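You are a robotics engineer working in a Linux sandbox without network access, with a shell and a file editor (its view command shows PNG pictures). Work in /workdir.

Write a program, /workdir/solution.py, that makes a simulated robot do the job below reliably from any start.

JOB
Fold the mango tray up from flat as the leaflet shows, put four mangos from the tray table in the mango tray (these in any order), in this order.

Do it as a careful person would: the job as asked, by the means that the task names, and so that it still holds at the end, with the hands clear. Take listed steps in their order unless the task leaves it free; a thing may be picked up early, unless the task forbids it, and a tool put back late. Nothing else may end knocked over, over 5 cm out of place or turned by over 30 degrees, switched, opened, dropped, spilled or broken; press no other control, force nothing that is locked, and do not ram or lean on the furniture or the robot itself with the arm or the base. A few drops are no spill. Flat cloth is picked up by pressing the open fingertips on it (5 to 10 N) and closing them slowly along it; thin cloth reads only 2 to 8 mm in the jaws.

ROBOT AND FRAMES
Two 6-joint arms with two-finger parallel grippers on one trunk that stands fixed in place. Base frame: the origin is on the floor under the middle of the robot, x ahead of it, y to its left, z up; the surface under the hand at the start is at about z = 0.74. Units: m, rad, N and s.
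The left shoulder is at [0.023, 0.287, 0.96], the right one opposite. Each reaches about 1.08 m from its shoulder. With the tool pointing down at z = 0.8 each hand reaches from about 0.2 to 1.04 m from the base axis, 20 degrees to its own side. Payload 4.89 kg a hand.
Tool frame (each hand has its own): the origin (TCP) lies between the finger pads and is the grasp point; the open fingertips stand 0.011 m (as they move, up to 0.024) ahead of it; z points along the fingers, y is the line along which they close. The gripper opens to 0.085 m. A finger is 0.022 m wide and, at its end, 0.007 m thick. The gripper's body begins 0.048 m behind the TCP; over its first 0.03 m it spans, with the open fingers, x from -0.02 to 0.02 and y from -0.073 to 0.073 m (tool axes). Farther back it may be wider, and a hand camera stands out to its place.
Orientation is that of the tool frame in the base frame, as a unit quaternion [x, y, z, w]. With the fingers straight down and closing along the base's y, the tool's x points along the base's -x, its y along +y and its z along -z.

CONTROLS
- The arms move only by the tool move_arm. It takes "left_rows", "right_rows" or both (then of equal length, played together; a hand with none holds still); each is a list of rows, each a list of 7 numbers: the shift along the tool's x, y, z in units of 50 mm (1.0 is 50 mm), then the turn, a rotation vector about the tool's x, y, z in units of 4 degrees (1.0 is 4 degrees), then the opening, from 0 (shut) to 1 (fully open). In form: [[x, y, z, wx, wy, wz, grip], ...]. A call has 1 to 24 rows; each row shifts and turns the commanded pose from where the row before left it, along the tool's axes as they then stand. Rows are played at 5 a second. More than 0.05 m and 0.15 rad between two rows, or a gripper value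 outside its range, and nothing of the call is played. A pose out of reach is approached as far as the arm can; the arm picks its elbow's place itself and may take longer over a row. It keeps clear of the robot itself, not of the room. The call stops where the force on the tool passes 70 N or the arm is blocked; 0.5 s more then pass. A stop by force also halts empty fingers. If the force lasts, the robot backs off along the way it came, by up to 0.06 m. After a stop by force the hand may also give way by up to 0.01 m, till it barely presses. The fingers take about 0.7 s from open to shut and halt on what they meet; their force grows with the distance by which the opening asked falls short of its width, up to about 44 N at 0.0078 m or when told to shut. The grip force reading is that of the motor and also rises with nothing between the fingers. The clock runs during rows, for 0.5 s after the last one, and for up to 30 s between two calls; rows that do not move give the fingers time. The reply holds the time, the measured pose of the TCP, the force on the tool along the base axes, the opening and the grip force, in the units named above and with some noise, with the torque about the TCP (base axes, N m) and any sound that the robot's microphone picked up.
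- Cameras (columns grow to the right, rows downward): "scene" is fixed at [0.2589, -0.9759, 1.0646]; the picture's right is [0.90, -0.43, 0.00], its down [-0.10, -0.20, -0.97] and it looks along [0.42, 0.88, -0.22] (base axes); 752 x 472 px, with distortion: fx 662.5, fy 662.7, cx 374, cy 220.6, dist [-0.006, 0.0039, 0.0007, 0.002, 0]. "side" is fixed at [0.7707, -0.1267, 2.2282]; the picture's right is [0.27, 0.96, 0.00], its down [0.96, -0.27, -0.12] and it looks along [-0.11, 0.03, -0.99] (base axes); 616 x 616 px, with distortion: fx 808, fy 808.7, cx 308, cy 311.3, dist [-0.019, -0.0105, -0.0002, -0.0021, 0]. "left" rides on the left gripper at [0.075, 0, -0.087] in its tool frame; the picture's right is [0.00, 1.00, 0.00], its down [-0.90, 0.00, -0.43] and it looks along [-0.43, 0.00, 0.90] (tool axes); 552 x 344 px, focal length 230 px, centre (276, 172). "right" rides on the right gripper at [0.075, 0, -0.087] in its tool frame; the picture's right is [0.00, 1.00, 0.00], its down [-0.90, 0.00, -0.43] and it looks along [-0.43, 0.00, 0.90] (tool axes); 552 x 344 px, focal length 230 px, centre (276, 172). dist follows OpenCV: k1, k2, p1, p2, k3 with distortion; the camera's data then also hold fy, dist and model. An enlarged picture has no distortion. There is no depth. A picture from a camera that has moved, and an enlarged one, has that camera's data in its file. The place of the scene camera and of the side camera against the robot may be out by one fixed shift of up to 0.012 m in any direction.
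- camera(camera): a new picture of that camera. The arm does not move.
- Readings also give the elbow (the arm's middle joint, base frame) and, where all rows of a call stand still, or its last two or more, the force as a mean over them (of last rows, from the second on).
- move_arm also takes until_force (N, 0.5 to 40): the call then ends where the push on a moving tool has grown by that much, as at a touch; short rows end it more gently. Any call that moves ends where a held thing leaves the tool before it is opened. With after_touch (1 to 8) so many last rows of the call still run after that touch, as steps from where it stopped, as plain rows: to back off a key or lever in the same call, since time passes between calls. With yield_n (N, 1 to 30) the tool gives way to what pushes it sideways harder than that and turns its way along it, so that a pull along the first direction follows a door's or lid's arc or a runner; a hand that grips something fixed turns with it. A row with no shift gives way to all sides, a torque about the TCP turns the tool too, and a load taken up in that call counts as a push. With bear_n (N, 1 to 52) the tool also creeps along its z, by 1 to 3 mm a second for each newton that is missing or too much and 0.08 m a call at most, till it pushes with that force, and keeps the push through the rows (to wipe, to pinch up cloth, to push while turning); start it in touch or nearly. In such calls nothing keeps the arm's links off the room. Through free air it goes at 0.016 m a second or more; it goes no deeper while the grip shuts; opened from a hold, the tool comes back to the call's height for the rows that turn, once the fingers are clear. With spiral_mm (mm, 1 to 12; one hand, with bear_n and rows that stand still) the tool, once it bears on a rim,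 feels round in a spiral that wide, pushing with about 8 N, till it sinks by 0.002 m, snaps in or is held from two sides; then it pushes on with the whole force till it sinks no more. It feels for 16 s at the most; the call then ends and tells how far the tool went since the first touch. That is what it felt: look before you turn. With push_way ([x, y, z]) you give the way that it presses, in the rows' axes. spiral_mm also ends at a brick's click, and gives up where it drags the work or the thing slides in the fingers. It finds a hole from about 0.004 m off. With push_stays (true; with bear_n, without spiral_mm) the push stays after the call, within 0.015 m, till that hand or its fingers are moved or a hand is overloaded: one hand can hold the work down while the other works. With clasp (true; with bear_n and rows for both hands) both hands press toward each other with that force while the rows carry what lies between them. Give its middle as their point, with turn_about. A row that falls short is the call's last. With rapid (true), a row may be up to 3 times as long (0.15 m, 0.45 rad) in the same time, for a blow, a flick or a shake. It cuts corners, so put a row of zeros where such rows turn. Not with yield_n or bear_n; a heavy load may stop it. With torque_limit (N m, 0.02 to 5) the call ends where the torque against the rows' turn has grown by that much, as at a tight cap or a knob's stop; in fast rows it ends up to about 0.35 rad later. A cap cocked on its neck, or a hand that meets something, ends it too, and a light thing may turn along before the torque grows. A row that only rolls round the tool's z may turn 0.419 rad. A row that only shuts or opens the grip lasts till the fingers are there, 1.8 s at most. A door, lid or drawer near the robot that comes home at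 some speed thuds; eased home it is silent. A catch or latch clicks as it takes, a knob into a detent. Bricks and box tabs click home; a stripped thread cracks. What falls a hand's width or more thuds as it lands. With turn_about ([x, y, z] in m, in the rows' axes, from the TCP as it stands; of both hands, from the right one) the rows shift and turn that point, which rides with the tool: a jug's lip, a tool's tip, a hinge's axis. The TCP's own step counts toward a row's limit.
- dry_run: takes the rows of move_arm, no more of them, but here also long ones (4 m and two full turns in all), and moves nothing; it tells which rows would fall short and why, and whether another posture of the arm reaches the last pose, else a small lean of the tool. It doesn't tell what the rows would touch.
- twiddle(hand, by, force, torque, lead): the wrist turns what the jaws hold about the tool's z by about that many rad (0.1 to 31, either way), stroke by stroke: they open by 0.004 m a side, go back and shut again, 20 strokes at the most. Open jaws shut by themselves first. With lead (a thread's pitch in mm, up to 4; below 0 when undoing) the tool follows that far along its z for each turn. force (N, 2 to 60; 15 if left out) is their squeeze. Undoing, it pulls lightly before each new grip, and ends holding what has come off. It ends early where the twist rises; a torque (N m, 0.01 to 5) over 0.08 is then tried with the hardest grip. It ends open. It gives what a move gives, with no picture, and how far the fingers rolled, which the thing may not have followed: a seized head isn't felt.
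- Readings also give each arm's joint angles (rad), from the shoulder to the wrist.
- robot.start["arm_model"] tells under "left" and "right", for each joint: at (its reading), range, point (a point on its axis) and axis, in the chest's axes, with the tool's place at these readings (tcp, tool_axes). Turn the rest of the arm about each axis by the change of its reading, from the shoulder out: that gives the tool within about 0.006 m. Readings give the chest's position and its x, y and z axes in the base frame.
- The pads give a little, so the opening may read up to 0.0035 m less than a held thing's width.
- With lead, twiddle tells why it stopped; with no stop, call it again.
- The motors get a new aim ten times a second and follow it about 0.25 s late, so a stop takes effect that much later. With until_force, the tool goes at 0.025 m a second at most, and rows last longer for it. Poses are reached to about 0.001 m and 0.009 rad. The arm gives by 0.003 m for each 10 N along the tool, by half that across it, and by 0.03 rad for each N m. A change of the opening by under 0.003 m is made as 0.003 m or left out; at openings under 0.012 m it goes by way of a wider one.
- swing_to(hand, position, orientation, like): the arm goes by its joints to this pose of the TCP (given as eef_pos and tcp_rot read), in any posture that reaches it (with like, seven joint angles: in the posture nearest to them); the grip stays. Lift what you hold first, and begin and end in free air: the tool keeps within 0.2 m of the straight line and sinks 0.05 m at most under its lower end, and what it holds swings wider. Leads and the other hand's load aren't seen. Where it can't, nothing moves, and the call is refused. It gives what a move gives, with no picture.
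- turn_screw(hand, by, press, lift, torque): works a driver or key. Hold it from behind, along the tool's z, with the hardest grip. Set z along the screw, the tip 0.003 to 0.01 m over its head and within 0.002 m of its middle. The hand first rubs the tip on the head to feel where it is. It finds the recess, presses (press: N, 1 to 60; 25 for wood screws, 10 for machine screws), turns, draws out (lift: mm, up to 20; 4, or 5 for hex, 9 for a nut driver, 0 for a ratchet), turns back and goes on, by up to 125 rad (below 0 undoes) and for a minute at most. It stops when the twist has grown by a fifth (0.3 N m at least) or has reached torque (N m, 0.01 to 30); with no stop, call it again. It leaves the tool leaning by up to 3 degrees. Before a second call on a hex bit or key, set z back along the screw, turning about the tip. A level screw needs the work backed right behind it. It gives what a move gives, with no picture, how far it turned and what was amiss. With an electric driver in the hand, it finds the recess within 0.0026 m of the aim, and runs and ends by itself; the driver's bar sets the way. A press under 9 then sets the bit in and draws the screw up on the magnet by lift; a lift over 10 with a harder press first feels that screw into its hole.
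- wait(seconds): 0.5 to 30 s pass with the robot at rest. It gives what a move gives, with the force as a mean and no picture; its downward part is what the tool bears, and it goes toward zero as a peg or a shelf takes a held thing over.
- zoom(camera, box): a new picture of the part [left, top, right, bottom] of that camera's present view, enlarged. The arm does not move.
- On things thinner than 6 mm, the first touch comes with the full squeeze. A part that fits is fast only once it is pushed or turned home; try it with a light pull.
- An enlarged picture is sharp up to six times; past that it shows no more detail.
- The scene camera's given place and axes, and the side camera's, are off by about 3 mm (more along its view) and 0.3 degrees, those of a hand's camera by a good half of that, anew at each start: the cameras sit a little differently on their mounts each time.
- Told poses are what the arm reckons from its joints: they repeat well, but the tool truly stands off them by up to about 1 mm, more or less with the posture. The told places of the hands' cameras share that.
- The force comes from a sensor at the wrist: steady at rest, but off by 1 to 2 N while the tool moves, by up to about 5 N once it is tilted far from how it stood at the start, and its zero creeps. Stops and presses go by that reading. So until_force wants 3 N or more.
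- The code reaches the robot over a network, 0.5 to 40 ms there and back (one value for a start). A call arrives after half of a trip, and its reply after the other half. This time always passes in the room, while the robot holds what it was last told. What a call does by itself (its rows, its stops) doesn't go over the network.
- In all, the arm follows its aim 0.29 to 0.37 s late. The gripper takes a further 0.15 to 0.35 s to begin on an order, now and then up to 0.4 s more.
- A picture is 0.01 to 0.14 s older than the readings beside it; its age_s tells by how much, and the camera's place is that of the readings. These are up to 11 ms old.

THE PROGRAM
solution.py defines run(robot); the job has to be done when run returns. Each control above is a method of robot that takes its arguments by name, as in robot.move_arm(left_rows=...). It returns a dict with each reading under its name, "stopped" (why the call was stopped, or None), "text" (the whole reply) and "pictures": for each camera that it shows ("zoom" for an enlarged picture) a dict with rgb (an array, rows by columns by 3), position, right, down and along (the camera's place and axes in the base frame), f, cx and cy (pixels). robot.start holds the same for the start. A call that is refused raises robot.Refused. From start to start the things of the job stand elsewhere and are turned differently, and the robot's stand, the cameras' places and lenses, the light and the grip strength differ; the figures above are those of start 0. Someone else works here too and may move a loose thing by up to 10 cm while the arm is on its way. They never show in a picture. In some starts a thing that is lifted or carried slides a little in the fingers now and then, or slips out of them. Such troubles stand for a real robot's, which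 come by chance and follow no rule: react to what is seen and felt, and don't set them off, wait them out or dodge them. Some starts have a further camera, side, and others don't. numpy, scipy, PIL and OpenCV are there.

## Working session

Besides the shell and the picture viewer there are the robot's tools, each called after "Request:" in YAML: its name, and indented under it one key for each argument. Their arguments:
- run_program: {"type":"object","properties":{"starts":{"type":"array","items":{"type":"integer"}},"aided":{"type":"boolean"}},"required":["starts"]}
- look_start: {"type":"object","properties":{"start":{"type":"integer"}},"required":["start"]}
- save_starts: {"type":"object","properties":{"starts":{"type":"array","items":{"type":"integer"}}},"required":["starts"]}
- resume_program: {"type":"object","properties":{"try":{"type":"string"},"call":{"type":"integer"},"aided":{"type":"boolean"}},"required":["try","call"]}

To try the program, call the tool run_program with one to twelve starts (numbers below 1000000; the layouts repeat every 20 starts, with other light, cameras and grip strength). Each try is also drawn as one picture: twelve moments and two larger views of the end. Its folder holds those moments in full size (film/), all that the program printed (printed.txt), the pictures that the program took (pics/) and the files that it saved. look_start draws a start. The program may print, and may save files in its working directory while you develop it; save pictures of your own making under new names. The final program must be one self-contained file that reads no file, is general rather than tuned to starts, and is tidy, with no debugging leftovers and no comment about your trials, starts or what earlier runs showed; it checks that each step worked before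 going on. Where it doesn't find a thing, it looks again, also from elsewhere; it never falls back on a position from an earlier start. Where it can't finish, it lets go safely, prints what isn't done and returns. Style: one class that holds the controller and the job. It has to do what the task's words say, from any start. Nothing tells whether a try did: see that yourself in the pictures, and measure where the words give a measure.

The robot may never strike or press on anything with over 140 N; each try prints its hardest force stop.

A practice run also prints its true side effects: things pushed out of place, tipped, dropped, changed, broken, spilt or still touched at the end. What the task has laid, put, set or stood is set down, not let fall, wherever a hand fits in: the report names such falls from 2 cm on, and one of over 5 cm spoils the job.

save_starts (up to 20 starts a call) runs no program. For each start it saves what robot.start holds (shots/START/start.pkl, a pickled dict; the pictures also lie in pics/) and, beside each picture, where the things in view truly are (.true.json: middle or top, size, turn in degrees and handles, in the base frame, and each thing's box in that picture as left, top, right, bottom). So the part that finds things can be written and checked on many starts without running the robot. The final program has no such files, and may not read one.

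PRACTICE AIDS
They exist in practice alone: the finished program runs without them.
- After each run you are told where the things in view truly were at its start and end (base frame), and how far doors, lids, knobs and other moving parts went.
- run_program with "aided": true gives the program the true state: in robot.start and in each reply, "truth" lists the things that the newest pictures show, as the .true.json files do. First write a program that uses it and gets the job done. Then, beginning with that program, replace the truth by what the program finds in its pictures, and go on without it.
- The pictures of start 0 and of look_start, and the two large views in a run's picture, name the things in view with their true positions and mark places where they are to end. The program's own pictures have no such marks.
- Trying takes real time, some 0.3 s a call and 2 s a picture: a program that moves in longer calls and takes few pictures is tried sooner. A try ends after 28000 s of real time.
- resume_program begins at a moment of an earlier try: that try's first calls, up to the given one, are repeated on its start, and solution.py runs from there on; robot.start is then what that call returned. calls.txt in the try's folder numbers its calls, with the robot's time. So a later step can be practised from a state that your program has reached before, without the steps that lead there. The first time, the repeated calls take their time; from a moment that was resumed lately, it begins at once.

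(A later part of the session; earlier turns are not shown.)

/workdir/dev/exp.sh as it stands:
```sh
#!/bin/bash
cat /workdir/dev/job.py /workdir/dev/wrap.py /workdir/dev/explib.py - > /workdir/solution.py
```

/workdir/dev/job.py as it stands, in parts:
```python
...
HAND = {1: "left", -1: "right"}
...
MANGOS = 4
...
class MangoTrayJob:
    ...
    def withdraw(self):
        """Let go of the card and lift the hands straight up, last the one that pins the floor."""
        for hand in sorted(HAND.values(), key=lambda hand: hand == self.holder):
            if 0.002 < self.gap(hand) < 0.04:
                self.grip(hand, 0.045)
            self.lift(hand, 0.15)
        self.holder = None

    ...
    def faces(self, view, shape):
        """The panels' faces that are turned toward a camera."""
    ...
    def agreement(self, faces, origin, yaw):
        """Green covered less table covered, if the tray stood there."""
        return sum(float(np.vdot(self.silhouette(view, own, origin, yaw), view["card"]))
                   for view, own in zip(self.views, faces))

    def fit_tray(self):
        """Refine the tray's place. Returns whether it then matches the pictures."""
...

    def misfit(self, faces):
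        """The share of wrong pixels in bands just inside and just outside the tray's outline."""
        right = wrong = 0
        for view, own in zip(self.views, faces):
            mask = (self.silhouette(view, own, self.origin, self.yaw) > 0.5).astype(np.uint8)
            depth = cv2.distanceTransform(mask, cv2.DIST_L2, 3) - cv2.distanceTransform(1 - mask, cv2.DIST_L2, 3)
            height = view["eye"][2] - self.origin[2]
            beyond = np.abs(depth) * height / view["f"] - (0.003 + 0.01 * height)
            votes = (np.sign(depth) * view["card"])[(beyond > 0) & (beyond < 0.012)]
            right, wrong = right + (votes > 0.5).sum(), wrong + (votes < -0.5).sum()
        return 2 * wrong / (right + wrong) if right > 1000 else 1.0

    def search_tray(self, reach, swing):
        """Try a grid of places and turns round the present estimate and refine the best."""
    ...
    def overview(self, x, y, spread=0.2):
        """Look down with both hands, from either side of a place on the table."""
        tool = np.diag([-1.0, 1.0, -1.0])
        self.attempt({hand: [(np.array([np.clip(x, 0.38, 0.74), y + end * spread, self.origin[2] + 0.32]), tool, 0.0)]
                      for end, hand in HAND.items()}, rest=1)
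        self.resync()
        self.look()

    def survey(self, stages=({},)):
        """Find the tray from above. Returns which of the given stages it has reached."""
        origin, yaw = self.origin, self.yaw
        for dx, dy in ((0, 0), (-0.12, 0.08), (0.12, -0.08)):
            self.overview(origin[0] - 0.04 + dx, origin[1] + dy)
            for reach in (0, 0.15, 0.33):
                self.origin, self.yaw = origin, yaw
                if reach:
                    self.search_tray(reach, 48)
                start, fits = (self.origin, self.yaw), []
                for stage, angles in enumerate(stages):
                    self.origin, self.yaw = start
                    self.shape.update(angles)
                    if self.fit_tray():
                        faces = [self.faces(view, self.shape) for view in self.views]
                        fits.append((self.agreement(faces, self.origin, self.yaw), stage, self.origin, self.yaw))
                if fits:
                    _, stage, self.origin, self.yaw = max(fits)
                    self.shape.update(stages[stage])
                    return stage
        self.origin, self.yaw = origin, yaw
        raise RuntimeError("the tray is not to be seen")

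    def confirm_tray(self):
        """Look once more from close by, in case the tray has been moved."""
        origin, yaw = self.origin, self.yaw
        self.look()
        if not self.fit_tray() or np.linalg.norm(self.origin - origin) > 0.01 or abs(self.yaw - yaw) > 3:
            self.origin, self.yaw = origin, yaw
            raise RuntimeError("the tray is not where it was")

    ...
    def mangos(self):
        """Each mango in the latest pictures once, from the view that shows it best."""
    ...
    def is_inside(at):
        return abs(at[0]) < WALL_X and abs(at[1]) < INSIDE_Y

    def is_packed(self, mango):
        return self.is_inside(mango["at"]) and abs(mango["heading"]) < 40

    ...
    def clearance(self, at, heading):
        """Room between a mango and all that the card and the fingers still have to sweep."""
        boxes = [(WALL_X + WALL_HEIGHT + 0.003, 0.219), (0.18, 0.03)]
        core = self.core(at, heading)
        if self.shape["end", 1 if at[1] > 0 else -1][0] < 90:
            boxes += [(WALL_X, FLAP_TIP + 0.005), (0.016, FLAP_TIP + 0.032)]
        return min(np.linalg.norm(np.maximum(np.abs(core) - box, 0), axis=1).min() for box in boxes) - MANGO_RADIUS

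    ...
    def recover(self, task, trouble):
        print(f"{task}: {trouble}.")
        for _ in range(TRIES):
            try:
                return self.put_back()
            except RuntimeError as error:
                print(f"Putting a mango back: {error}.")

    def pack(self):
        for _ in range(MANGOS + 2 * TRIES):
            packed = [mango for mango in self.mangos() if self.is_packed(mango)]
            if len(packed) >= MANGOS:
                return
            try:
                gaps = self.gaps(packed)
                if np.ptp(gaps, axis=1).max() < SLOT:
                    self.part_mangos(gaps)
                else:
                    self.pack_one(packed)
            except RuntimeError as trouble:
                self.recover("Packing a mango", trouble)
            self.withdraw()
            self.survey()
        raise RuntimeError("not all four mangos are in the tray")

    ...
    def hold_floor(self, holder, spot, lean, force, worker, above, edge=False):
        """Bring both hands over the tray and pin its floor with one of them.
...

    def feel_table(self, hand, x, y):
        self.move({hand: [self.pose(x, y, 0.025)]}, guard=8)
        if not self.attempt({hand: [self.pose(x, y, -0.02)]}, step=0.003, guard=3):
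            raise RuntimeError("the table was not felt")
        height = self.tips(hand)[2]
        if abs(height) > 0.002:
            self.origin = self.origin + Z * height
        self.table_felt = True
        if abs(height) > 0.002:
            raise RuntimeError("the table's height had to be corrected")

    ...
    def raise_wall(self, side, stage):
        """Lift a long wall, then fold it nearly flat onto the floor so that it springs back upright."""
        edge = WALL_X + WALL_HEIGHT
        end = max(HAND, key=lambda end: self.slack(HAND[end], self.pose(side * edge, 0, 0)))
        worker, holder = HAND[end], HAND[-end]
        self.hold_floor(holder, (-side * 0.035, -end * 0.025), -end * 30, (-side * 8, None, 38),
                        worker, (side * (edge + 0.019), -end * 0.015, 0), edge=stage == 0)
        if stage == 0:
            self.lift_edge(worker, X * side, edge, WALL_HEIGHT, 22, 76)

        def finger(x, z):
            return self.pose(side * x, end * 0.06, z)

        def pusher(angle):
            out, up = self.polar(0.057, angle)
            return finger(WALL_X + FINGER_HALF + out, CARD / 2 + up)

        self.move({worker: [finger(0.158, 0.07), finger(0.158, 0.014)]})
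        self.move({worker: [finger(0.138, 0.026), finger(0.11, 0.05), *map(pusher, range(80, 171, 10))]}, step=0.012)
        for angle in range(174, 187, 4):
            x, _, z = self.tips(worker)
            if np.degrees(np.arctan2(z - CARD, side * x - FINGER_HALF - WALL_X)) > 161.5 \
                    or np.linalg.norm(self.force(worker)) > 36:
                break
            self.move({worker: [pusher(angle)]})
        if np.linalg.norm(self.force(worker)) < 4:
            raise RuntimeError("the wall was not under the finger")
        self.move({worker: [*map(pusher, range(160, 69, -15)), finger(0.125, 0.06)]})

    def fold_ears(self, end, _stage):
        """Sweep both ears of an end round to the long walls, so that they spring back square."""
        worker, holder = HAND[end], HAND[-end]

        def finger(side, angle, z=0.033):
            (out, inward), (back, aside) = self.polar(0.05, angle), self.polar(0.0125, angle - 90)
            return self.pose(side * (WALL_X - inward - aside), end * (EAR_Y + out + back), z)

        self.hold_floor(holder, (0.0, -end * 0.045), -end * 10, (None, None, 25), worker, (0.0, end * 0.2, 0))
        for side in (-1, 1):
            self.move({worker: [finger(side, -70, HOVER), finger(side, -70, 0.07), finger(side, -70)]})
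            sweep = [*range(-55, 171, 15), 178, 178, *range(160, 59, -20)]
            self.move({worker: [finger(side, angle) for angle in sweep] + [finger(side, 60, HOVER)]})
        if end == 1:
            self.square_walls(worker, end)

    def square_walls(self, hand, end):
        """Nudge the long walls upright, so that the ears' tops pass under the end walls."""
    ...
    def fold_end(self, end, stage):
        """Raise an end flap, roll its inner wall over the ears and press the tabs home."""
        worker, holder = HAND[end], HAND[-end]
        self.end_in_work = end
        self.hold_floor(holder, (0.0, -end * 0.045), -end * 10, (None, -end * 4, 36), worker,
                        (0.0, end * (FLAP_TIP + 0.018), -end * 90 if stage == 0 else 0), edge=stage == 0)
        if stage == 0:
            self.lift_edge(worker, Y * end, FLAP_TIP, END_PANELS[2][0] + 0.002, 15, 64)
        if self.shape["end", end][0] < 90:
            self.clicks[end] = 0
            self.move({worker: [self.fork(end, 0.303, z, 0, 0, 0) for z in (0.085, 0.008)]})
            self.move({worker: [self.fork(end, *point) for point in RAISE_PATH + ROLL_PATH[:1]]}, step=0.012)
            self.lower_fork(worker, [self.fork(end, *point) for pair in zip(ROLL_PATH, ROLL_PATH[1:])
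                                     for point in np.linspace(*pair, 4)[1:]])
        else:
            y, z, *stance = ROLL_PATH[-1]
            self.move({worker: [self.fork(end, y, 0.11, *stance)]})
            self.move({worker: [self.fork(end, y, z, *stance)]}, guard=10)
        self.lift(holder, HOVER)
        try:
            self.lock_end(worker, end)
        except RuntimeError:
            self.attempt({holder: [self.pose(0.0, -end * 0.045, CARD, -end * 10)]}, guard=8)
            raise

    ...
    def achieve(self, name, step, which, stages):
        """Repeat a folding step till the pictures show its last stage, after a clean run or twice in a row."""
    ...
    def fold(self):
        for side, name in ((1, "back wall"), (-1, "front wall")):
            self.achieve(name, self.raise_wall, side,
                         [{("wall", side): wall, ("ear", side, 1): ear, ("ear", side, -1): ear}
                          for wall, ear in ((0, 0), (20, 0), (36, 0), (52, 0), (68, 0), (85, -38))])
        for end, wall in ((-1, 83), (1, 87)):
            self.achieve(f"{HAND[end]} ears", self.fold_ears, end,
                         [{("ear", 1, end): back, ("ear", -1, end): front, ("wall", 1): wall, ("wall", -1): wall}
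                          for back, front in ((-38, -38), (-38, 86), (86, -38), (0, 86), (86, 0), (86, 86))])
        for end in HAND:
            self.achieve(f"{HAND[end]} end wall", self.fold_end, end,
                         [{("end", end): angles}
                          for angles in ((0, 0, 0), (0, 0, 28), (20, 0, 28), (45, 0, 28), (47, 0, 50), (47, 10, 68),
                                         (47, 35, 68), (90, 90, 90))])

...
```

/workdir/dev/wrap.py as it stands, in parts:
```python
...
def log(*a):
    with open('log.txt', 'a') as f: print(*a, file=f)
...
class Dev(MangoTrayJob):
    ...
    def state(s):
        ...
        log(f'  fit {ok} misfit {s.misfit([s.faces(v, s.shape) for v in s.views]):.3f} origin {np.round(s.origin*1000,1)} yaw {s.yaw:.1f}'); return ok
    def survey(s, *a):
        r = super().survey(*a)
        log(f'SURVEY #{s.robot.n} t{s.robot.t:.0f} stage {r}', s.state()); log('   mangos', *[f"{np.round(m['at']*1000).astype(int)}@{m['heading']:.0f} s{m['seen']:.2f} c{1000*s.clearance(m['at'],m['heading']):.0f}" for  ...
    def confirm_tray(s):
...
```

```bash
cd /workdir && python3 - <<'E'
s=open('dev/job.py').read()
def rep(a,b):
    global s
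    assert s.count(a)==1,(s.count(a),a); s=s.replace(a,b)
rep('''    def misfit(self, faces):''','''    def score(self, shape):
        return self.agreement([self.faces(view, shape) for view in self.views], self.origin, self.yaw)

    def fit_walls(self):
        """Measure the long walls that stand while no end wall holds them. Returns whether there are any."""
        free = [side for side in HAND if any(self.shape["ear", side, end] for end in HAND)
                and not any(map(self.is_rolled, HAND))]
        for side in free:
            self.shape["wall", side] = max(range(60, 91, 2),
                                           key=lambda angle: self.score({**self.shape, ("wall", side): angle}))
        return bool(free)

    def is_rolled(self, end):
        return self.shape["end", end][0] == 90

    def misfit(self, faces):''')
a=s.index('    def survey(self, stages=({},)):'); b=s.index('    def confirm_tray(self):')
s=s[:a]+'''    def survey(self, stages=({},), spread=0.2):
        """Find the tray from above. Returns which of the given stages it has reached.

        Where the pictures hardly tell, as with an ear seen on its edge, the last stage is taken.
        """
        origin, yaw = self.origin, self.yaw
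        for dx, dy in ((0, 0), (-0.12, 0.08), (0.12, -0.08)):
            self.overview(origin[0] - 0.04 + dx, origin[1] + dy, spread)
            for reach in (0, 0.15, 0.33):
                self.origin, self.yaw = origin, yaw
                if reach:
                    self.search_tray(reach, 48)
                start, fits = (self.origin, self.yaw), []
                for stage, angles in enumerate(stages):
                    self.origin, self.yaw = start
                    self.shape.update(angles)
                    matches = self.fit_tray()
                    if self.fit_walls():
                        matches = self.fit_tray()
                    if matches:
                        score = self.score(self.shape) + 150 * (stage == len(stages) - 1)
                        fits.append((score, stage, self.origin, self.yaw, dict(self.shape)))
                if fits:
                    _, stage, self.origin, self.yaw, self.shape = max(fits)
                    return stage
        self.origin, self.yaw = origin, yaw
        raise RuntimeError("the tray is not to be seen")

'''+s[b:]
rep('''        if self.shape["end", 1 if at[1] > 0 else -1][0] < 90:''','''        if not self.is_rolled(1 if at[1] > 0 else -1):''')
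rep('''        if self.shape["end", end][0] < 90:''','''        if not self.is_rolled(end):''')
rep('''            packed = [mango for mango in self.mangos() if self.is_packed(mango)]
            if len(packed) >= MANGOS:
                return
''','''            self.survey(spread=0.125)
            inside = [mango for mango in self.mangos() if self.is_inside(mango["at"])]
            if len(inside) >= MANGOS:
                return
            packed = list(filter(self.is_packed, inside))
''')
rep('''                self.recover("Packing a mango", trouble)
            self.withdraw()
            self.survey()
''','''                self.recover("Packing a mango", trouble)
            self.withdraw()
''')
rep('''        worker, holder = HAND[end], HAND[-end]

        def finger(side, angle, z=0.033):''','''        worker = HAND[end]

        def finger(side, angle, z=0.033):''')
rep('''        self.hold_floor(holder, (0.0, -end * 0.045), -end * 10, (None, None, 25), worker, (0.0, end * 0.2, 0))
        for side in (-1, 1):''','''        self.hold_lightly(end)
        for side in (-1, 1):''')
rep('''    def feel_table(self, hand, x, y):''','''    def hold_lightly(self, end):
        self.hold_floor(HAND[-end], (0.0, -end * 0.045), -end * 10, (None, None, 25), HAND[end], (0.0, end * 0.2, 0))

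    def feel_table(self, hand, x, y):''')
rep('''        self.end_in_work = end
''','''        self.end_in_work = end
        if min(self.shape["wall", side] for side in HAND) < 79:
            self.hold_lightly(end)
            self.square_walls(worker, end)
            self.withdraw()
            self.survey()
''')
rep('''        for end, wall in ((-1, 83), (1, 87)):
            self.achieve(f"{HAND[end]} ears", self.fold_ears, end,
                         [{("ear", 1, end): back, ("ear", -1, end): front, ("wall", 1): wall, ("wall", -1): wall}
''','''        for end in (-1, 1):
            self.achieve(f"{HAND[end]} ears", self.fold_ears, end,
                         [{("ear", 1, end): back, ("ear", -1, end): front}
''')
rep('''                         [{("end", end): angles}
''','''                         [{("end", end): angles, ("wall", 1): 88, ("wall", -1): 88}
''')
open('dev/job.py','w').write(s)
w=open('dev/wrap.py').read()
w=w.replace("def survey(s, *a):\n        r = super().survey(*a)\n        log(f'SURVEY #{s.robot.n} t{s.robot.t:.0f} stage {r}', s.state())","def survey(s, *a, **k):\n        r = super().survey(*a, **k)\n        log(f'SURVEY #{s.robot.n} t{s.robot.t:.0f} stage {r} walls {s.shape[\"wall\",1]},{s.shape[\"wall\",-1]} o{np.round(s.origin[:2]*1000)}/{s.yaw:.1f}', s.state())")
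open('dev/wrap.py','w').write(w)
E
grep -n "def survey" -A3 dev/wrap.py | cut -c1-200; cat dev/job.py dev/wrap.py > solution.py; python3 -c "import solution"; cat dev/exp.sh dev/explib.py dev/e1.py | head -70
```

```text
52:    def survey(s, *a, **k):
53-        r = super().survey(*a, **k)
54-        log(f'SURVEY #{s.robot.n} t{s.robot.t:.0f} stage {r} walls {s.shape["wall",1]},{s.shape["wall",-1]} o{np.round(s.origin[:2]*1000)}/{s.yaw:.1f}', s.state()); log('   mangos', *[f"{np.round(m
55-    def confirm_tray(s):
#!/bin/bash
cat /workdir/dev/job.py /workdir/dev/wrap.py /workdir/dev/explib.py - > /workdir/solution.py

def resumed(robot, walls=True, ends=()):
    j = Dev(robot); j.table_felt = True
    j.scene = j.robot.camera(camera='scene')['pictures']['scene']
    t = [x for x in j.robot.truth if x['name'] == 'mango tray'][0]
    j.origin = np.array([*t['centre'][:2], 0.74]); j.yaw = t['yaw'] % 180 - 90
    if walls:
        j.shape.update({k: 87 for k in j.shape if k[0] != 'end'})
    for e in ends: j.shape['end', e] = (90, 90, 90)
    j.aim = {h: (*j.measured(h), min(1, j.gap(h) / FULL_GAP)) for h in HAND.values()}
    return j
def see(j, at, r=0.1, tag='', hand='left'):
    pic = j.scene; d = j.origin + j.axes @ np.array(at) - pic['position']; z = d @ pic['along']
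    q = np.array([pic['cx'] + pic['f'] * (d @ pic['right']) / z, pic['cy'] + pic['f'] * (d @ pic['down']) / z])
    h, w = pic['rgb'].shape[:2]; k = r * pic['f'] / z
    j.robot.zoom(camera='scene', box=[int(b) for b in (max(0, q[0] - k), max(0, q[1] - k * h / w), min(w, q[0] + k), min(h, q[1] + k * h / w))])
    e = hand[0]
    st = ' '.join(x for x in j.state().split() if x.split('=')[0] in (e + 'ow', e + 'wt', e + 'iw'))
    print(tag, st, np.round(j.tips(hand) * 1000), np.round(j.force(hand)), f'g{j.gap(hand)*1000:.1f}', j.clicks[1 if e == 'l' else -1])
def tools(j, end=1):
    w = HAND[end]; e = w[0]
    def fork(path):
        out = []
        for y, z, lean, gap in path:
            dy, dz = j.polar(gap / 2, -lean)
            out.append(j.pose(0, end * (y + dy) / 1000, (z + dz) / 1000, end * lean, gap / 1000))
        return out
    def show(tag, cam=w):
        j.robot.camera(camera=cam)
        st = ' '.join(x for x in j.state().split() if x.split('=')[0] in (e + 'ow', e + 'wt', e + 'iw', e + 'be', e + 'fe'))
        print(tag, st, np.round(j.tips(w) * 1000), np.round(j.force(w)), f"g{j.gap(w)*1000:.1f}/{j.readings[w + '_gripper_force']}", j.clicks[end])
    return w, fork, show
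def run(robot):
    import pickle
    j = resumed(robot); end = 1
    j.robot.start = dict(j.robot.start, arm_model={'left': {'point': [[0.06, 0.42, 0]]}, 'right': {'point': [[0.06, -0.42, 0]]}}); j.robot.start['chest position'] = [0, 0, 0.96]
    j.origin = np.array([0.5722, -0.0529, 0.74]); j.yaw = -26.2; j.origin = j.origin + j.axes @ Y * 0.001
    w, fork, show = tools(j)
    j.hold_floor = lambda *a, **k: None
    for name in ('grip', 'bear_down', 'lower_fork'):
        def f(*a, base=getattr(j, name), name=name):
            r = base(*a); show(name + str(a[1:2] if name != 'lower_fork' else '')); return r
        setattr(j, name, f)
    try: j.fold_end(1, 0)
    except RuntimeError as e: print(e)
    show('end')
```

Request:
run_program:
  starts: [1000,1002,1005,1011,1013,1015,1017,1018,1030,1034,1048,1066]

```text
start 1000: the program ran to its end; ended at 428 s after 281 calls; force stops 1, the hardest at 70 N; side effects: none; picture: runs/043_start1000/film.png
truly, at the start (base frame, m): mango tray middle [0.588, -0.069, 0.741], turned -82.0 degrees; mango middle [0.523, -0.443, 0.765], turned -27.0 degrees; mango tray inside top [0.592, -0.069, 0.743], turned -82.0 degrees; mango middle [0.756, -0.453, 0.765], turned -27.0 degrees; mango middle [0.686, 0.275, 0.765], turned 43.0 degrees; mango middle [0.528, 0.361, 0.765], turned -14.0 degrees; mango tray right wall top middle [0.619, -0.288, 0.741], turned to 0.0 degrees (shut 90.0, open 0.0); mango tray right inner wall middle [0.625, -0.325, 0.741], turned to 0.0 degrees (shut 90.0, open 0.0); mango tray left inner wall middle [0.552, 0.186, 0.741], turned to 0.0 degrees (shut 90.0, open 0.0); mango tray left wall top middle [0.557, 0.149, 0.741], turned to 0.0 degrees (shut 90.0, open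 0.0); mango tray right outer wall middle [0.614, -0.251, 0.741], turned to 0.0 degrees (shut 90.0, open 0.0); mango tray left outer wall middle [0.563, 0.112, 0.741], turned to 0.0 degrees (shut 90.0, open 0.0); mango tray right front ear middle [0.505, -0.263, 0.741], turned to 0.0 degrees (shut 90.0, open 0.0); mango tray left front ear middle [0.454, 0.093, 0.741], turned to 0.0 degrees (shut 90.0, open 0.0); mango tray left back ear middle [0.672, 0.124, 0.741], turned to 0.0 degrees (shut 90.0, open 0.0); mango tray right back ear middle [0.722, -0.232, 0.741], turned to 0.0 degrees (shut 90.0, open 0.0)
truly, at the end (base frame, m): mango tray middle [0.589, -0.071, 0.741], turned -81.0 degrees; mango middle [0.567, 0.035, 0.769], turned 13.0 degrees; mango tray inside top [0.593, -0.07, 0.743], turned -81.0 degrees; mango middle [0.601, -0.182, 0.768], turned 11.0 degrees; mango middle [0.597, -0.122, 0.769], turned 10.0 degrees; mango middle [0.583, -0.045, 0.768], turned 11.0 degrees; mango tray left wall top middle [0.565, 0.073, 0.81], turned to 91.6 degrees (shut 90.0, open 0.0); mango tray right wall top middle [0.613, -0.214, 0.811], turned to 88.6 degrees (shut 90.0, open 0.0); mango tray left inner wall middle [0.566, 0.069, 0.776], turned to 87.8 degrees (shut 90.0, open 0.0); mango tray left outer wall middle [0.565, 0.076, 0.776], turned to 89.6 degrees (shut 90.0, open 0.0); mango tray right front ear middle [0.571, -0.221, 0.775], turned to 89.6 degrees (shut 90.0, open 0.0); mango tray left front ear middle [0.524, 0.066, 0.775], turned to 89.6 degrees (shut 90.0, open 0.0); mango tray right inner wall middle [0.612, -0.21, 0.777], turned to 90.8 degrees (shut 90.0, open 0.0); mango tray right outer wall middle [0.613, -0.217, 0.776], turned to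 89.6 degrees (shut 90.0, open 0.0); mango tray left back ear middle [0.607, 0.079, 0.775], turned to 89.6 degrees (shut 90.0, open 0.0); mango tray right back ear middle [0.654, -0.207, 0.775], turned to 89.6 degrees (shut 90.0, open 0.0)
truly, parts that move: mango tray right wall top turns from 90 (shut) to 0 (open) degrees: 0 at the start, -0.5 to 89.8 on the way, 88.6 at the end; mango tray right inner wall turns from 90 (shut) to 0 (open) degrees: 0 at the start, -0.1 to 138.4 on the way, 90.8 at the end; mango tray left inner wall turns from 90 (shut) to 0 (open) degrees: 0 at the start, 0 to 131.1 on the way, 87.8 at the end; mango tray left wall top turns from 90 (shut) to 0 (open) degrees: 0 at the start, -0.3 to 94.1 on the way, 91.6 at the end; mango tray right outer wall turns from 90 (shut) to 0 (open) degrees: 0 at the start, -0.2 to 90.4 on the way, 89.6 at the end; mango tray left outer wall turns from 90 (shut) to 0 (open) degrees: 0 at the start, 0 to 90.4 on the way, 89.6 at the end; mango tray right front ear turns from 90 (shut) to 0 (open) degrees: 0 at the start, -78.8 to 90.1 on the way, 89.6 at the end; mango tray left front ear turns from 90 (shut) to 0 (open) degrees: 0 at the start, -78.8 to 90.3 on the way, 89.6 at the end
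Folding the left end wall: stopped in row 2 (right hand): the force on the tool passed its limit at 70 N (the readings are from after the stop); the commanded pose is now the measured one.
The tray is folded and holds four mangos.
t=428 real 843

start 1002: the program ran to its end; ended at 512 s after 333 calls; force stops 0; side effects: none; picture: runs/043_start1002/film.png
truly, at the start (base frame, m): mango tray middle [0.759, 0.056, 0.741], turned -83.0 degrees; mango middle [0.628, -0.215, 0.765], turned 2.0 degrees; mango tray inside top [0.763, 0.057, 0.743], turned -83.0 degrees; mango middle [0.654, 0.41, 0.765], turned -12.0 degrees; mango middle [0.91, -0.231, 0.765], turned -33.0 degrees; mango middle [0.836, 0.372, 0.765], turned 12.0 degrees; mango tray left front ear middle [0.627, 0.221, 0.741], turned to 0.0 degrees (shut 90.0, open 0.0); mango tray left inner wall middle [0.725, 0.312, 0.741], turned to 0.0 degrees (shut 90.0, open 0.0); mango tray left wall top middle [0.73, 0.275, 0.741], turned to 0.0 degrees (shut 90.0, open 0.0); mango tray left outer wall middle [0.735, 0.238, 0.741], turned to 0.0 degrees (shut 90.0, open 0.0); mango tray right front ear middle [0.673, -0.136, 0.741], turned to 0.0 degrees (shut 90.0, open 0.0); mango tray right inner wall middle [0.792, -0.2, 0.741], turned to 0.0 degrees (shut 90.0, open 0.0); mango tray right wall top middle [0.787, -0.163, 0.741], turned to 0.0 degrees (shut 90.0, open 0.0); mango tray right outer wall middle [0.782, -0.125, 0.741], turned to 0.0 degrees (shut 90.0, open 0.0); mango tray left back ear middle [0.844, 0.249, 0.741], turned to 0.0 degrees (shut 90.0, open 0.0); mango tray front wall middle [0.648, 0.042, 0.741], turned to 0.0 degrees (shut 90.0, open 0.0)
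truly, at the end (base frame, m): mango tray middle [0.768, 0.059, 0.741], turned -83.0 degrees; mango middle [0.751, 0.167, 0.769], turned 9.0 degrees; mango tray inside top [0.772, 0.06, 0.743], turned -83.0 degrees; mango middle [0.78, -0.05, 0.769], turned 6.0 degrees; mango middle [0.768, 0.01, 0.769], turned 6.0 degrees; mango middle [0.762, 0.088, 0.768], turned 8.0 degrees; mango tray left wall top middle [0.751, 0.204, 0.811], turned to 89.2 degrees (shut 90.0, open 0.0); mango tray right wall top middle [0.784, -0.085, 0.811], turned to 88.0 degrees (shut 90.0, open 0.0); mango tray left inner wall middle [0.751, 0.2, 0.777], turned to 90.2 degrees (shut 90.0, open 0.0); mango tray left outer wall middle [0.751, 0.207, 0.776], turned to 89.6 degrees (shut 90.0, open 0.0); mango tray left front ear middle [0.709, 0.199, 0.775], turned to 89.6 degrees (shut 90.0, open 0.0); mango tray right front ear middle [0.742, -0.089, 0.775], turned to 89.6 degrees (shut 90.0, open 0.0); mango tray right inner wall middle [0.784, -0.081, 0.777], turned to 91.4 degrees (shut 90.0, open 0.0); mango tray right outer wall middle [0.785, -0.088, 0.776], turned to 89.6 degrees (shut 90.0, open 0.0); mango tray left back ear middle [0.793, 0.208, 0.775], turned to 89.6 degrees (shut 90.0, open 0.0); mango tray right back ear middle [0.826, -0.08, 0.775], turned to 89.6 degrees (shut 90.0, open 0.0)
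truly, parts that move: mango tray left front ear turns from 90 (shut) to 0 (open) degrees: 0 at the start, -75.6 to 90.1 on the way, 89.6 at the end; mango tray left inner wall turns from 90 (shut) to 0 (open) degrees: 0 at the start, 0 to 124.2 on the way, 90.2 at the end; mango tray left wall top turns from 90 (shut) to 0 (open) degrees: 0 at the start, -0.4 to 91.1 on the way, 89.2 at the end; mango tray left outer wall turns from 90 (shut) to 0 (open) degrees: 0 at the start, 0 to 90.4 on the way, 89.6 at the end; mango tray right front ear turns from 90 (shut) to 0 (open) degrees: 0 at the start, -75.6 to 90 on the way, 89.6 at the end; mango tray right inner wall turns from 90 (shut) to 0 (open) degrees: 0 at the start, -0.1 to 137.9 on the way, 91.4 at the end; mango tray right wall top turns from 90 (shut) to 0 (open) degrees: 0 at the start, -0.5 to 89.6 on the way, 88 at the end; mango tray right outer wall turns from 90 (shut) to 0 (open) degrees: 0 at the start, -0.5 to 90.4 on the way, 89.6 at the end
Folding the front wall: the wall was not under the finger.
The tray is folded and holds four mangos.
t=512 real 968

start 1005: the program ran to its end; ended at 434 s after 266 calls; force stops 0; side effects: none; picture: runs/043_start1005/film.png
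truly, at the start (base frame, m): mango tray middle [0.706, 0.069, 0.741], turned -64.0 degrees; mango middle [0.78, -0.311, 0.765], turned 25.0 degrees; mango tray inside top [0.709, 0.071, 0.743], turned -64.0 degrees; mango middle [0.573, -0.32, 0.765], turned -14.0 degrees; mango middle [0.559, 0.42, 0.765], turned -28.0 degrees; mango middle [0.772, 0.482, 0.765], turned -15.0 degrees; mango tray left inner wall middle [0.594, 0.302, 0.741], turned to 0.0 degrees (shut 90.0, open 0.0); mango tray left wall top middle [0.61, 0.268, 0.741], turned to 0.0 degrees (shut 90.0, open 0.0); mango tray left outer wall middle [0.626, 0.234, 0.741], turned to 0.0 degrees (shut 90.0, open 0.0); mango tray left back ear middle [0.726, 0.279, 0.741], turned to 0.0 degrees (shut 90.0, open 0.0); mango tray right front ear middle [0.685, -0.14, 0.741], turned to 0.0 degrees (shut 90.0, open 0.0); mango tray left front ear middle [0.529, 0.184, 0.741], turned to 0.0 degrees (shut 90.0, open 0.0); mango tray right inner wall middle [0.818, -0.163, 0.741], turned to 0.0 degrees (shut 90.0, open 0.0); mango tray right wall top middle [0.802, -0.129, 0.741], turned to 0.0 degrees (shut 90.0, open 0.0); mango tray right outer wall middle [0.785, -0.095, 0.741], turned to 0.0 degrees (shut 90.0, open 0.0); mango tray back wall middle [0.806, 0.118, 0.741], turned to 0.0 degrees (shut 90.0, open 0.0)
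truly, at the end (base frame, m): mango tray middle [0.708, 0.071, 0.741], turned -63.0 degrees; mango middle [0.659, 0.167, 0.768], turned 36.0 degrees; mango tray inside top [0.712, 0.073, 0.743], turned -63.0 degrees; mango middle [0.754, -0.028, 0.769], turned 24.0 degrees; mango middle [0.685, 0.116, 0.769], turned 27.0 degrees; mango middle [0.717, 0.044, 0.768], turned 28.0 degrees; mango tray left wall top middle [0.643, 0.2, 0.811], turned to 89.7 degrees (shut 90.0, open 0.0); mango tray right wall top middle [0.774, -0.059, 0.811], turned to 88.2 degrees (shut 90.0, open 0.0); mango tray left inner wall middle [0.645, 0.197, 0.776], turned to 89.7 degrees (shut 90.0, open 0.0); mango tray left outer wall middle [0.642, 0.203, 0.776], turned to 89.6 degrees (shut 90.0, open 0.0); mango tray left back ear middle [0.681, 0.219, 0.775], turned to 89.6 degrees (shut 90.0, open 0.0); mango tray left front ear middle [0.606, 0.181, 0.775], turned to 89.6 degrees (shut 90.0, open 0.0); mango tray right front ear middle [0.736, -0.078, 0.775], turned to 89.6 degrees (shut 90.0, open 0.0); mango tray front wall middle [0.64, 0.036, 0.776], turned to 89.3 degrees (shut 90.0, open 0.0); mango tray right inner wall middle [0.772, -0.056, 0.777], turned to 91.2 degrees (shut 90.0, open 0.0); mango tray right outer wall middle [0.775, -0.062, 0.776], turned to 89.6 degrees (shut 90.0, open 0.0)
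truly, parts that move: mango tray left inner wall turns from 90 (shut) to 0 (open) degrees: 0 at the start, 0 to 129.5 on the way, 89.7 at the end; mango tray left wall top turns from 90 (shut) to 0 (open) degrees: 0 at the start, -0.4 to 91.5 on the way, 89.7 at the end; mango tray left outer wall turns from 90 (shut) to 0 (open) degrees: 0 at the start, 0 to 90.4 on the way, 89.6 at the end; mango tray left back ear turns from 90 (shut) to 0 (open) degrees: 0 at the start, -78.1 to 90 on the way, 89.6 at the end; mango tray right front ear turns from 90 (shut) to 0 (open) degrees: 0 at the start, -78.9 to 90 on the way, 89.6 at the end; mango tray left front ear turns from 90 (shut) to 0 (open) degrees: 0 at the start, -78.9 to 90.3 on the way, 89.6 at the end; mango tray right inner wall turns from 90 (shut) to 0 (open) degrees: 0 at the start, 0 to 137.8 on the way, 91.2 at the end; mango tray right wall top turns from 90 (shut) to 0 (open) degrees: 0 at the start, -0.8 to 89.3 on the way, 88.2 at the end
The tray is folded and holds four mangos.
t=434 real 825

start 1011: the program ran to its end; ended at 452 s after 279 calls; force stops 0; side effects: none; picture: runs/043_start1011/film.png
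truly, at the start (base frame, m): mango tray middle [0.55, -0.036, 0.741], turned -104.0 degrees; mango middle [0.773, 0.346, 0.765], turned 32.0 degrees; mango tray inside top [0.554, -0.037, 0.743], turned -104.0 degrees; mango middle [0.712, -0.309, 0.765], turned -21.0 degrees; mango middle [0.523, 0.292, 0.765], turned -5.0 degrees; mango middle [0.525, -0.403, 0.765], turned -24.0 degrees; mango tray right back ear middle [0.614, -0.237, 0.741], turned to 0.0 degrees (shut 90.0, open 0.0); mango tray left wall top middle [0.602, 0.178, 0.741], turned to 0.0 degrees (shut 90.0, open 0.0); mango tray left outer wall middle [0.593, 0.142, 0.741], turned to 0.0 degrees (shut 90.0, open 0.0); mango tray left inner wall middle [0.611, 0.215, 0.741], turned to 0.0 degrees (shut 90.0, open 0.0); mango tray left front ear middle [0.486, 0.165, 0.741], turned to 0.0 degrees (shut 90.0, open 0.0); mango tray right outer wall middle [0.507, -0.214, 0.741], turned to 0.0 degrees (shut 90.0, open 0.0); mango tray right wall top middle [0.498, -0.251, 0.741], turned to 0.0 degrees (shut 90.0, open 0.0); mango tray right inner wall middle [0.489, -0.287, 0.741], turned to 0.0 degrees (shut 90.0, open 0.0); mango tray left back ear middle [0.699, 0.113, 0.741], turned to 0.0 degrees (shut 90.0, open 0.0); mango tray back wall middle [0.658, -0.062, 0.741], turned to 0.0 degrees (shut 90.0, open 0.0)
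truly, at the end (base frame, m): mango tray middle [0.555, -0.037, 0.741], turned -103.0 degrees; mango middle [0.578, 0.069, 0.769], turned -12.0 degrees; mango tray inside top [0.558, -0.038, 0.743], turned -103.0 degrees; mango middle [0.528, -0.144, 0.769], turned -14.0 degrees; mango middle [0.538, -0.085, 0.769], turned -15.0 degrees; mango middle [0.559, -0.007, 0.768], turned -14.0 degrees; mango tray right wall top middle [0.521, -0.179, 0.81], turned to 91.0 degrees (shut 90.0, open 0.0); mango tray left wall top middle [0.588, 0.104, 0.811], turned to 88.5 degrees (shut 90.0, open 0.0); mango tray right inner wall middle [0.522, -0.175, 0.776], turned to 88.4 degrees (shut 90.0, open 0.0); mango tray right outer wall middle [0.52, -0.182, 0.776], turned to 89.6 degrees (shut 90.0, open 0.0); mango tray right front ear middle [0.48, -0.169, 0.775], turned to 89.6 degrees (shut 90.0, open 0.0); mango tray left front ear middle [0.547, 0.114, 0.775], turned to 89.6 degrees (shut 90.0, open 0.0); mango tray right back ear middle [0.562, -0.188, 0.775], turned to 89.6 degrees (shut 90.0, open 0.0); mango tray left inner wall middle [0.587, 0.1, 0.777], turned to 90.9 degrees (shut 90.0, open 0.0); mango tray left outer wall middle [0.589, 0.107, 0.776], turned to 89.6 degrees (shut 90.0, open 0.0); mango tray front wall middle [0.48, -0.02, 0.776], turned to 89.3 degrees (shut 90.0, open 0.0)
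truly, parts that move: mango tray right back ear turns from 90 (shut) to 0 (open) degrees: 0 at the start, -78.8 to 90.1 on the way, 89.6 at the end; mango tray left wall top turns from 90 (shut) to 0 (open) degrees: 0 at the start, -0.3 to 90.3 on the way, 88.5 at the end; mango tray left outer wall turns from 90 (shut) to 0 (open) degrees: 0 at the start, 0 to 90.4 on the way, 89.6 at the end; mango tray left inner wall turns from 90 (shut) to 0 (open) degrees: 0 at the start, 0 to 124.5 on the way, 90.9 at the end; mango tray left front ear turns from 90 (shut) to 0 (open) degrees: 0 at the start, -74.2 to 90 on the way, 89.6 at the end; mango tray right outer wall turns from 90 (shut) to 0 (open) degrees: 0 at the start, -0.3 to 90.5 on the way, 89.6 at the end; mango tray right wall top turns from 90 (shut) to 0 (open) degrees: 0 at the start, -0.4 to 92.1 on the way, 91 at the end; mango tray right inner wall turns from 90 (shut) to 0 (open) degrees: 0 at the start, 0 to 138.4 on the way, 88.4 at the end
The tray is folded and holds four mangos.
t=452 real 847

start 1013: the program ran to its end; ended at 420 s after 260 calls; force stops 0; side effects: none; picture: runs/043_start1013/film.png
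truly, at the start (base frame, m): mango tray middle [0.572, -0.054, 0.741], turned -116.0 degrees; mango middle [0.54, -0.45, 0.765], turned 22.0 degrees; mango tray inside top [0.576, -0.056, 0.743], turned -116.0 degrees; mango middle [0.548, 0.259, 0.765], turned -4.0 degrees; mango middle [0.724, -0.425, 0.765], turned -5.0 degrees; mango middle [0.748, 0.352, 0.765], turned 3.0 degrees; mango tray left front ear middle [0.553, 0.156, 0.741], turned to 0.0 degrees (shut 90.0, open 0.0); mango tray right back ear middle [0.592, -0.264, 0.741], turned to 0.0 degrees (shut 90.0, open 0.0); mango tray left outer wall middle [0.653, 0.11, 0.741], turned to 0.0 degrees (shut 90.0, open 0.0); mango tray left wall top middle [0.669, 0.145, 0.741], turned to 0.0 degrees (shut 90.0, open 0.0); mango tray right inner wall middle [0.459, -0.286, 0.741], turned to 0.0 degrees (shut 90.0, open 0.0); mango tray right wall top middle [0.476, -0.253, 0.741], turned to 0.0 degrees (shut 90.0, open 0.0); mango tray left inner wall middle [0.686, 0.178, 0.741], turned to 0.0 degrees (shut 90.0, open 0.0); mango tray right outer wall middle [0.492, -0.218, 0.741], turned to 0.0 degrees (shut 90.0, open 0.0); mango tray front wall middle [0.473, -0.005, 0.741], turned to 0.0 degrees (shut 90.0, open 0.0); mango tray left back ear middle [0.75, 0.06, 0.741], turned to 0.0 degrees (shut 90.0, open 0.0)
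truly, at the end (base frame, m): mango tray middle [0.579, -0.054, 0.741], turned -116.0 degrees; mango middle [0.627, 0.045, 0.769], turned -28.0 degrees; mango tray inside top [0.583, -0.056, 0.743], turned -116.0 degrees; mango middle [0.522, -0.148, 0.768], turned -26.0 degrees; mango middle [0.556, -0.098, 0.768], turned -27.0 degrees; mango middle [0.59, -0.027, 0.768], turned -27.0 degrees; mango tray right wall top middle [0.514, -0.184, 0.81], turned to 91.4 degrees (shut 90.0, open 0.0); mango tray left wall top middle [0.644, 0.076, 0.811], turned to 88.9 degrees (shut 90.0, open 0.0); mango tray right inner wall middle [0.516, -0.18, 0.776], turned to 88.0 degrees (shut 90.0, open 0.0); mango tray right outer wall middle [0.513, -0.187, 0.776], turned to 89.6 degrees (shut 90.0, open 0.0); mango tray right back ear middle [0.552, -0.202, 0.775], turned to 89.6 degrees (shut 90.0, open 0.0); mango tray left front ear middle [0.606, 0.095, 0.775], turned to 89.6 degrees (shut 90.0, open 0.0); mango tray right front ear middle [0.477, -0.165, 0.775], turned to 89.6 degrees (shut 90.0, open 0.0); mango tray front wall middle [0.51, -0.02, 0.776], turned to 89.3 degrees (shut 90.0, open 0.0); mango tray left inner wall middle [0.642, 0.073, 0.777], turned to 90.5 degrees (shut 90.0, open 0.0); mango tray left outer wall middle [0.645, 0.079, 0.776], turned to 89.6 degrees (shut 90.0, open 0.0)
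truly, parts that move: mango tray left front ear turns from 90 (shut) to 0 (open) degrees: 0 at the start, -75.8 to 90 on the way, 89.6 at the end; mango tray right back ear turns from 90 (shut) to 0 (open) degrees: 0 at the start, -78.8 to 90.1 on the way, 89.6 at the end; mango tray left outer wall turns from 90 (shut) to 0 (open) degrees: 0 at the start, 0 to 90.4 on the way, 89.6 at the end; mango tray left wall top turns from 90 (shut) to 0 (open) degrees: 0 at the start, -0.3 to 91.3 on the way, 88.9 at the end; mango tray right inner wall turns from 90 (shut) to 0 (open) degrees: 0 at the start, 0 to 138.4 on the way, 88 at the end; mango tray right wall top turns from 90 (shut) to 0 (open) degrees: 0 at the start, -0.4 to 92.5 on the way, 91.4 at the end; mango tray left inner wall turns from 90 (shut) to 0 (open) degrees: 0 at the start, 0 to 124.6 on the way, 90.5 at the end; mango tray right outer wall turns from 90 (shut) to 0 (open) degrees: 0 at the start, -0.5 to 90.4 on the way, 89.6 at the end
The tray is folded and holds four mangos.
t=420 real 852

start 1015: the program ran to its end; ended at 462 s after 286 calls; force stops 0; side effects: none; picture: runs/043_start1015/film.png
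truly, at the start (base frame, m): mango tray middle [0.518, -0.058, 0.741], turned -68.0 degrees; mango middle [0.533, 0.365, 0.765], turned -23.0 degrees; mango tray inside top [0.521, -0.056, 0.743], turned -68.0 degrees; mango middle [0.68, -0.389, 0.765], turned -12.0 degrees; mango middle [0.461, 0.251, 0.765], turned -3.0 degrees; mango middle [0.483, -0.468, 0.765], turned -4.0 degrees; mango tray right inner wall middle [0.613, -0.298, 0.742], turned to -0.0 degrees (shut 90.0, open 0.0); mango tray right front ear middle [0.482, -0.266, 0.742], turned to 0.0 degrees (shut 90.0, open 0.0); mango tray right wall top middle [0.599, -0.263, 0.742], turned to -0.0 degrees (shut 90.0, open 0.0); mango tray right outer wall middle [0.585, -0.228, 0.742], turned to 0.0 degrees (shut 90.0, open 0.0); mango tray left back ear middle [0.553, 0.15, 0.741], turned to -0.0 degrees (shut 90.0, open 0.0); mango tray right back ear middle [0.686, -0.184, 0.742], turned to 0.0 degrees (shut 90.0, open 0.0); mango tray left outer wall middle [0.45, 0.112, 0.742], turned to 0.0 degrees (shut 90.0, open 0.0); mango tray left wall top middle [0.436, 0.147, 0.742], turned to 0.0 degrees (shut 90.0, open 0.0); mango tray back wall middle [0.621, -0.017, 0.741], turned to -0.0 degrees (shut 90.0, open 0.0); mango tray left inner wall middle [0.422, 0.182, 0.742], turned to 0.0 degrees (shut 90.0, open 0.0)
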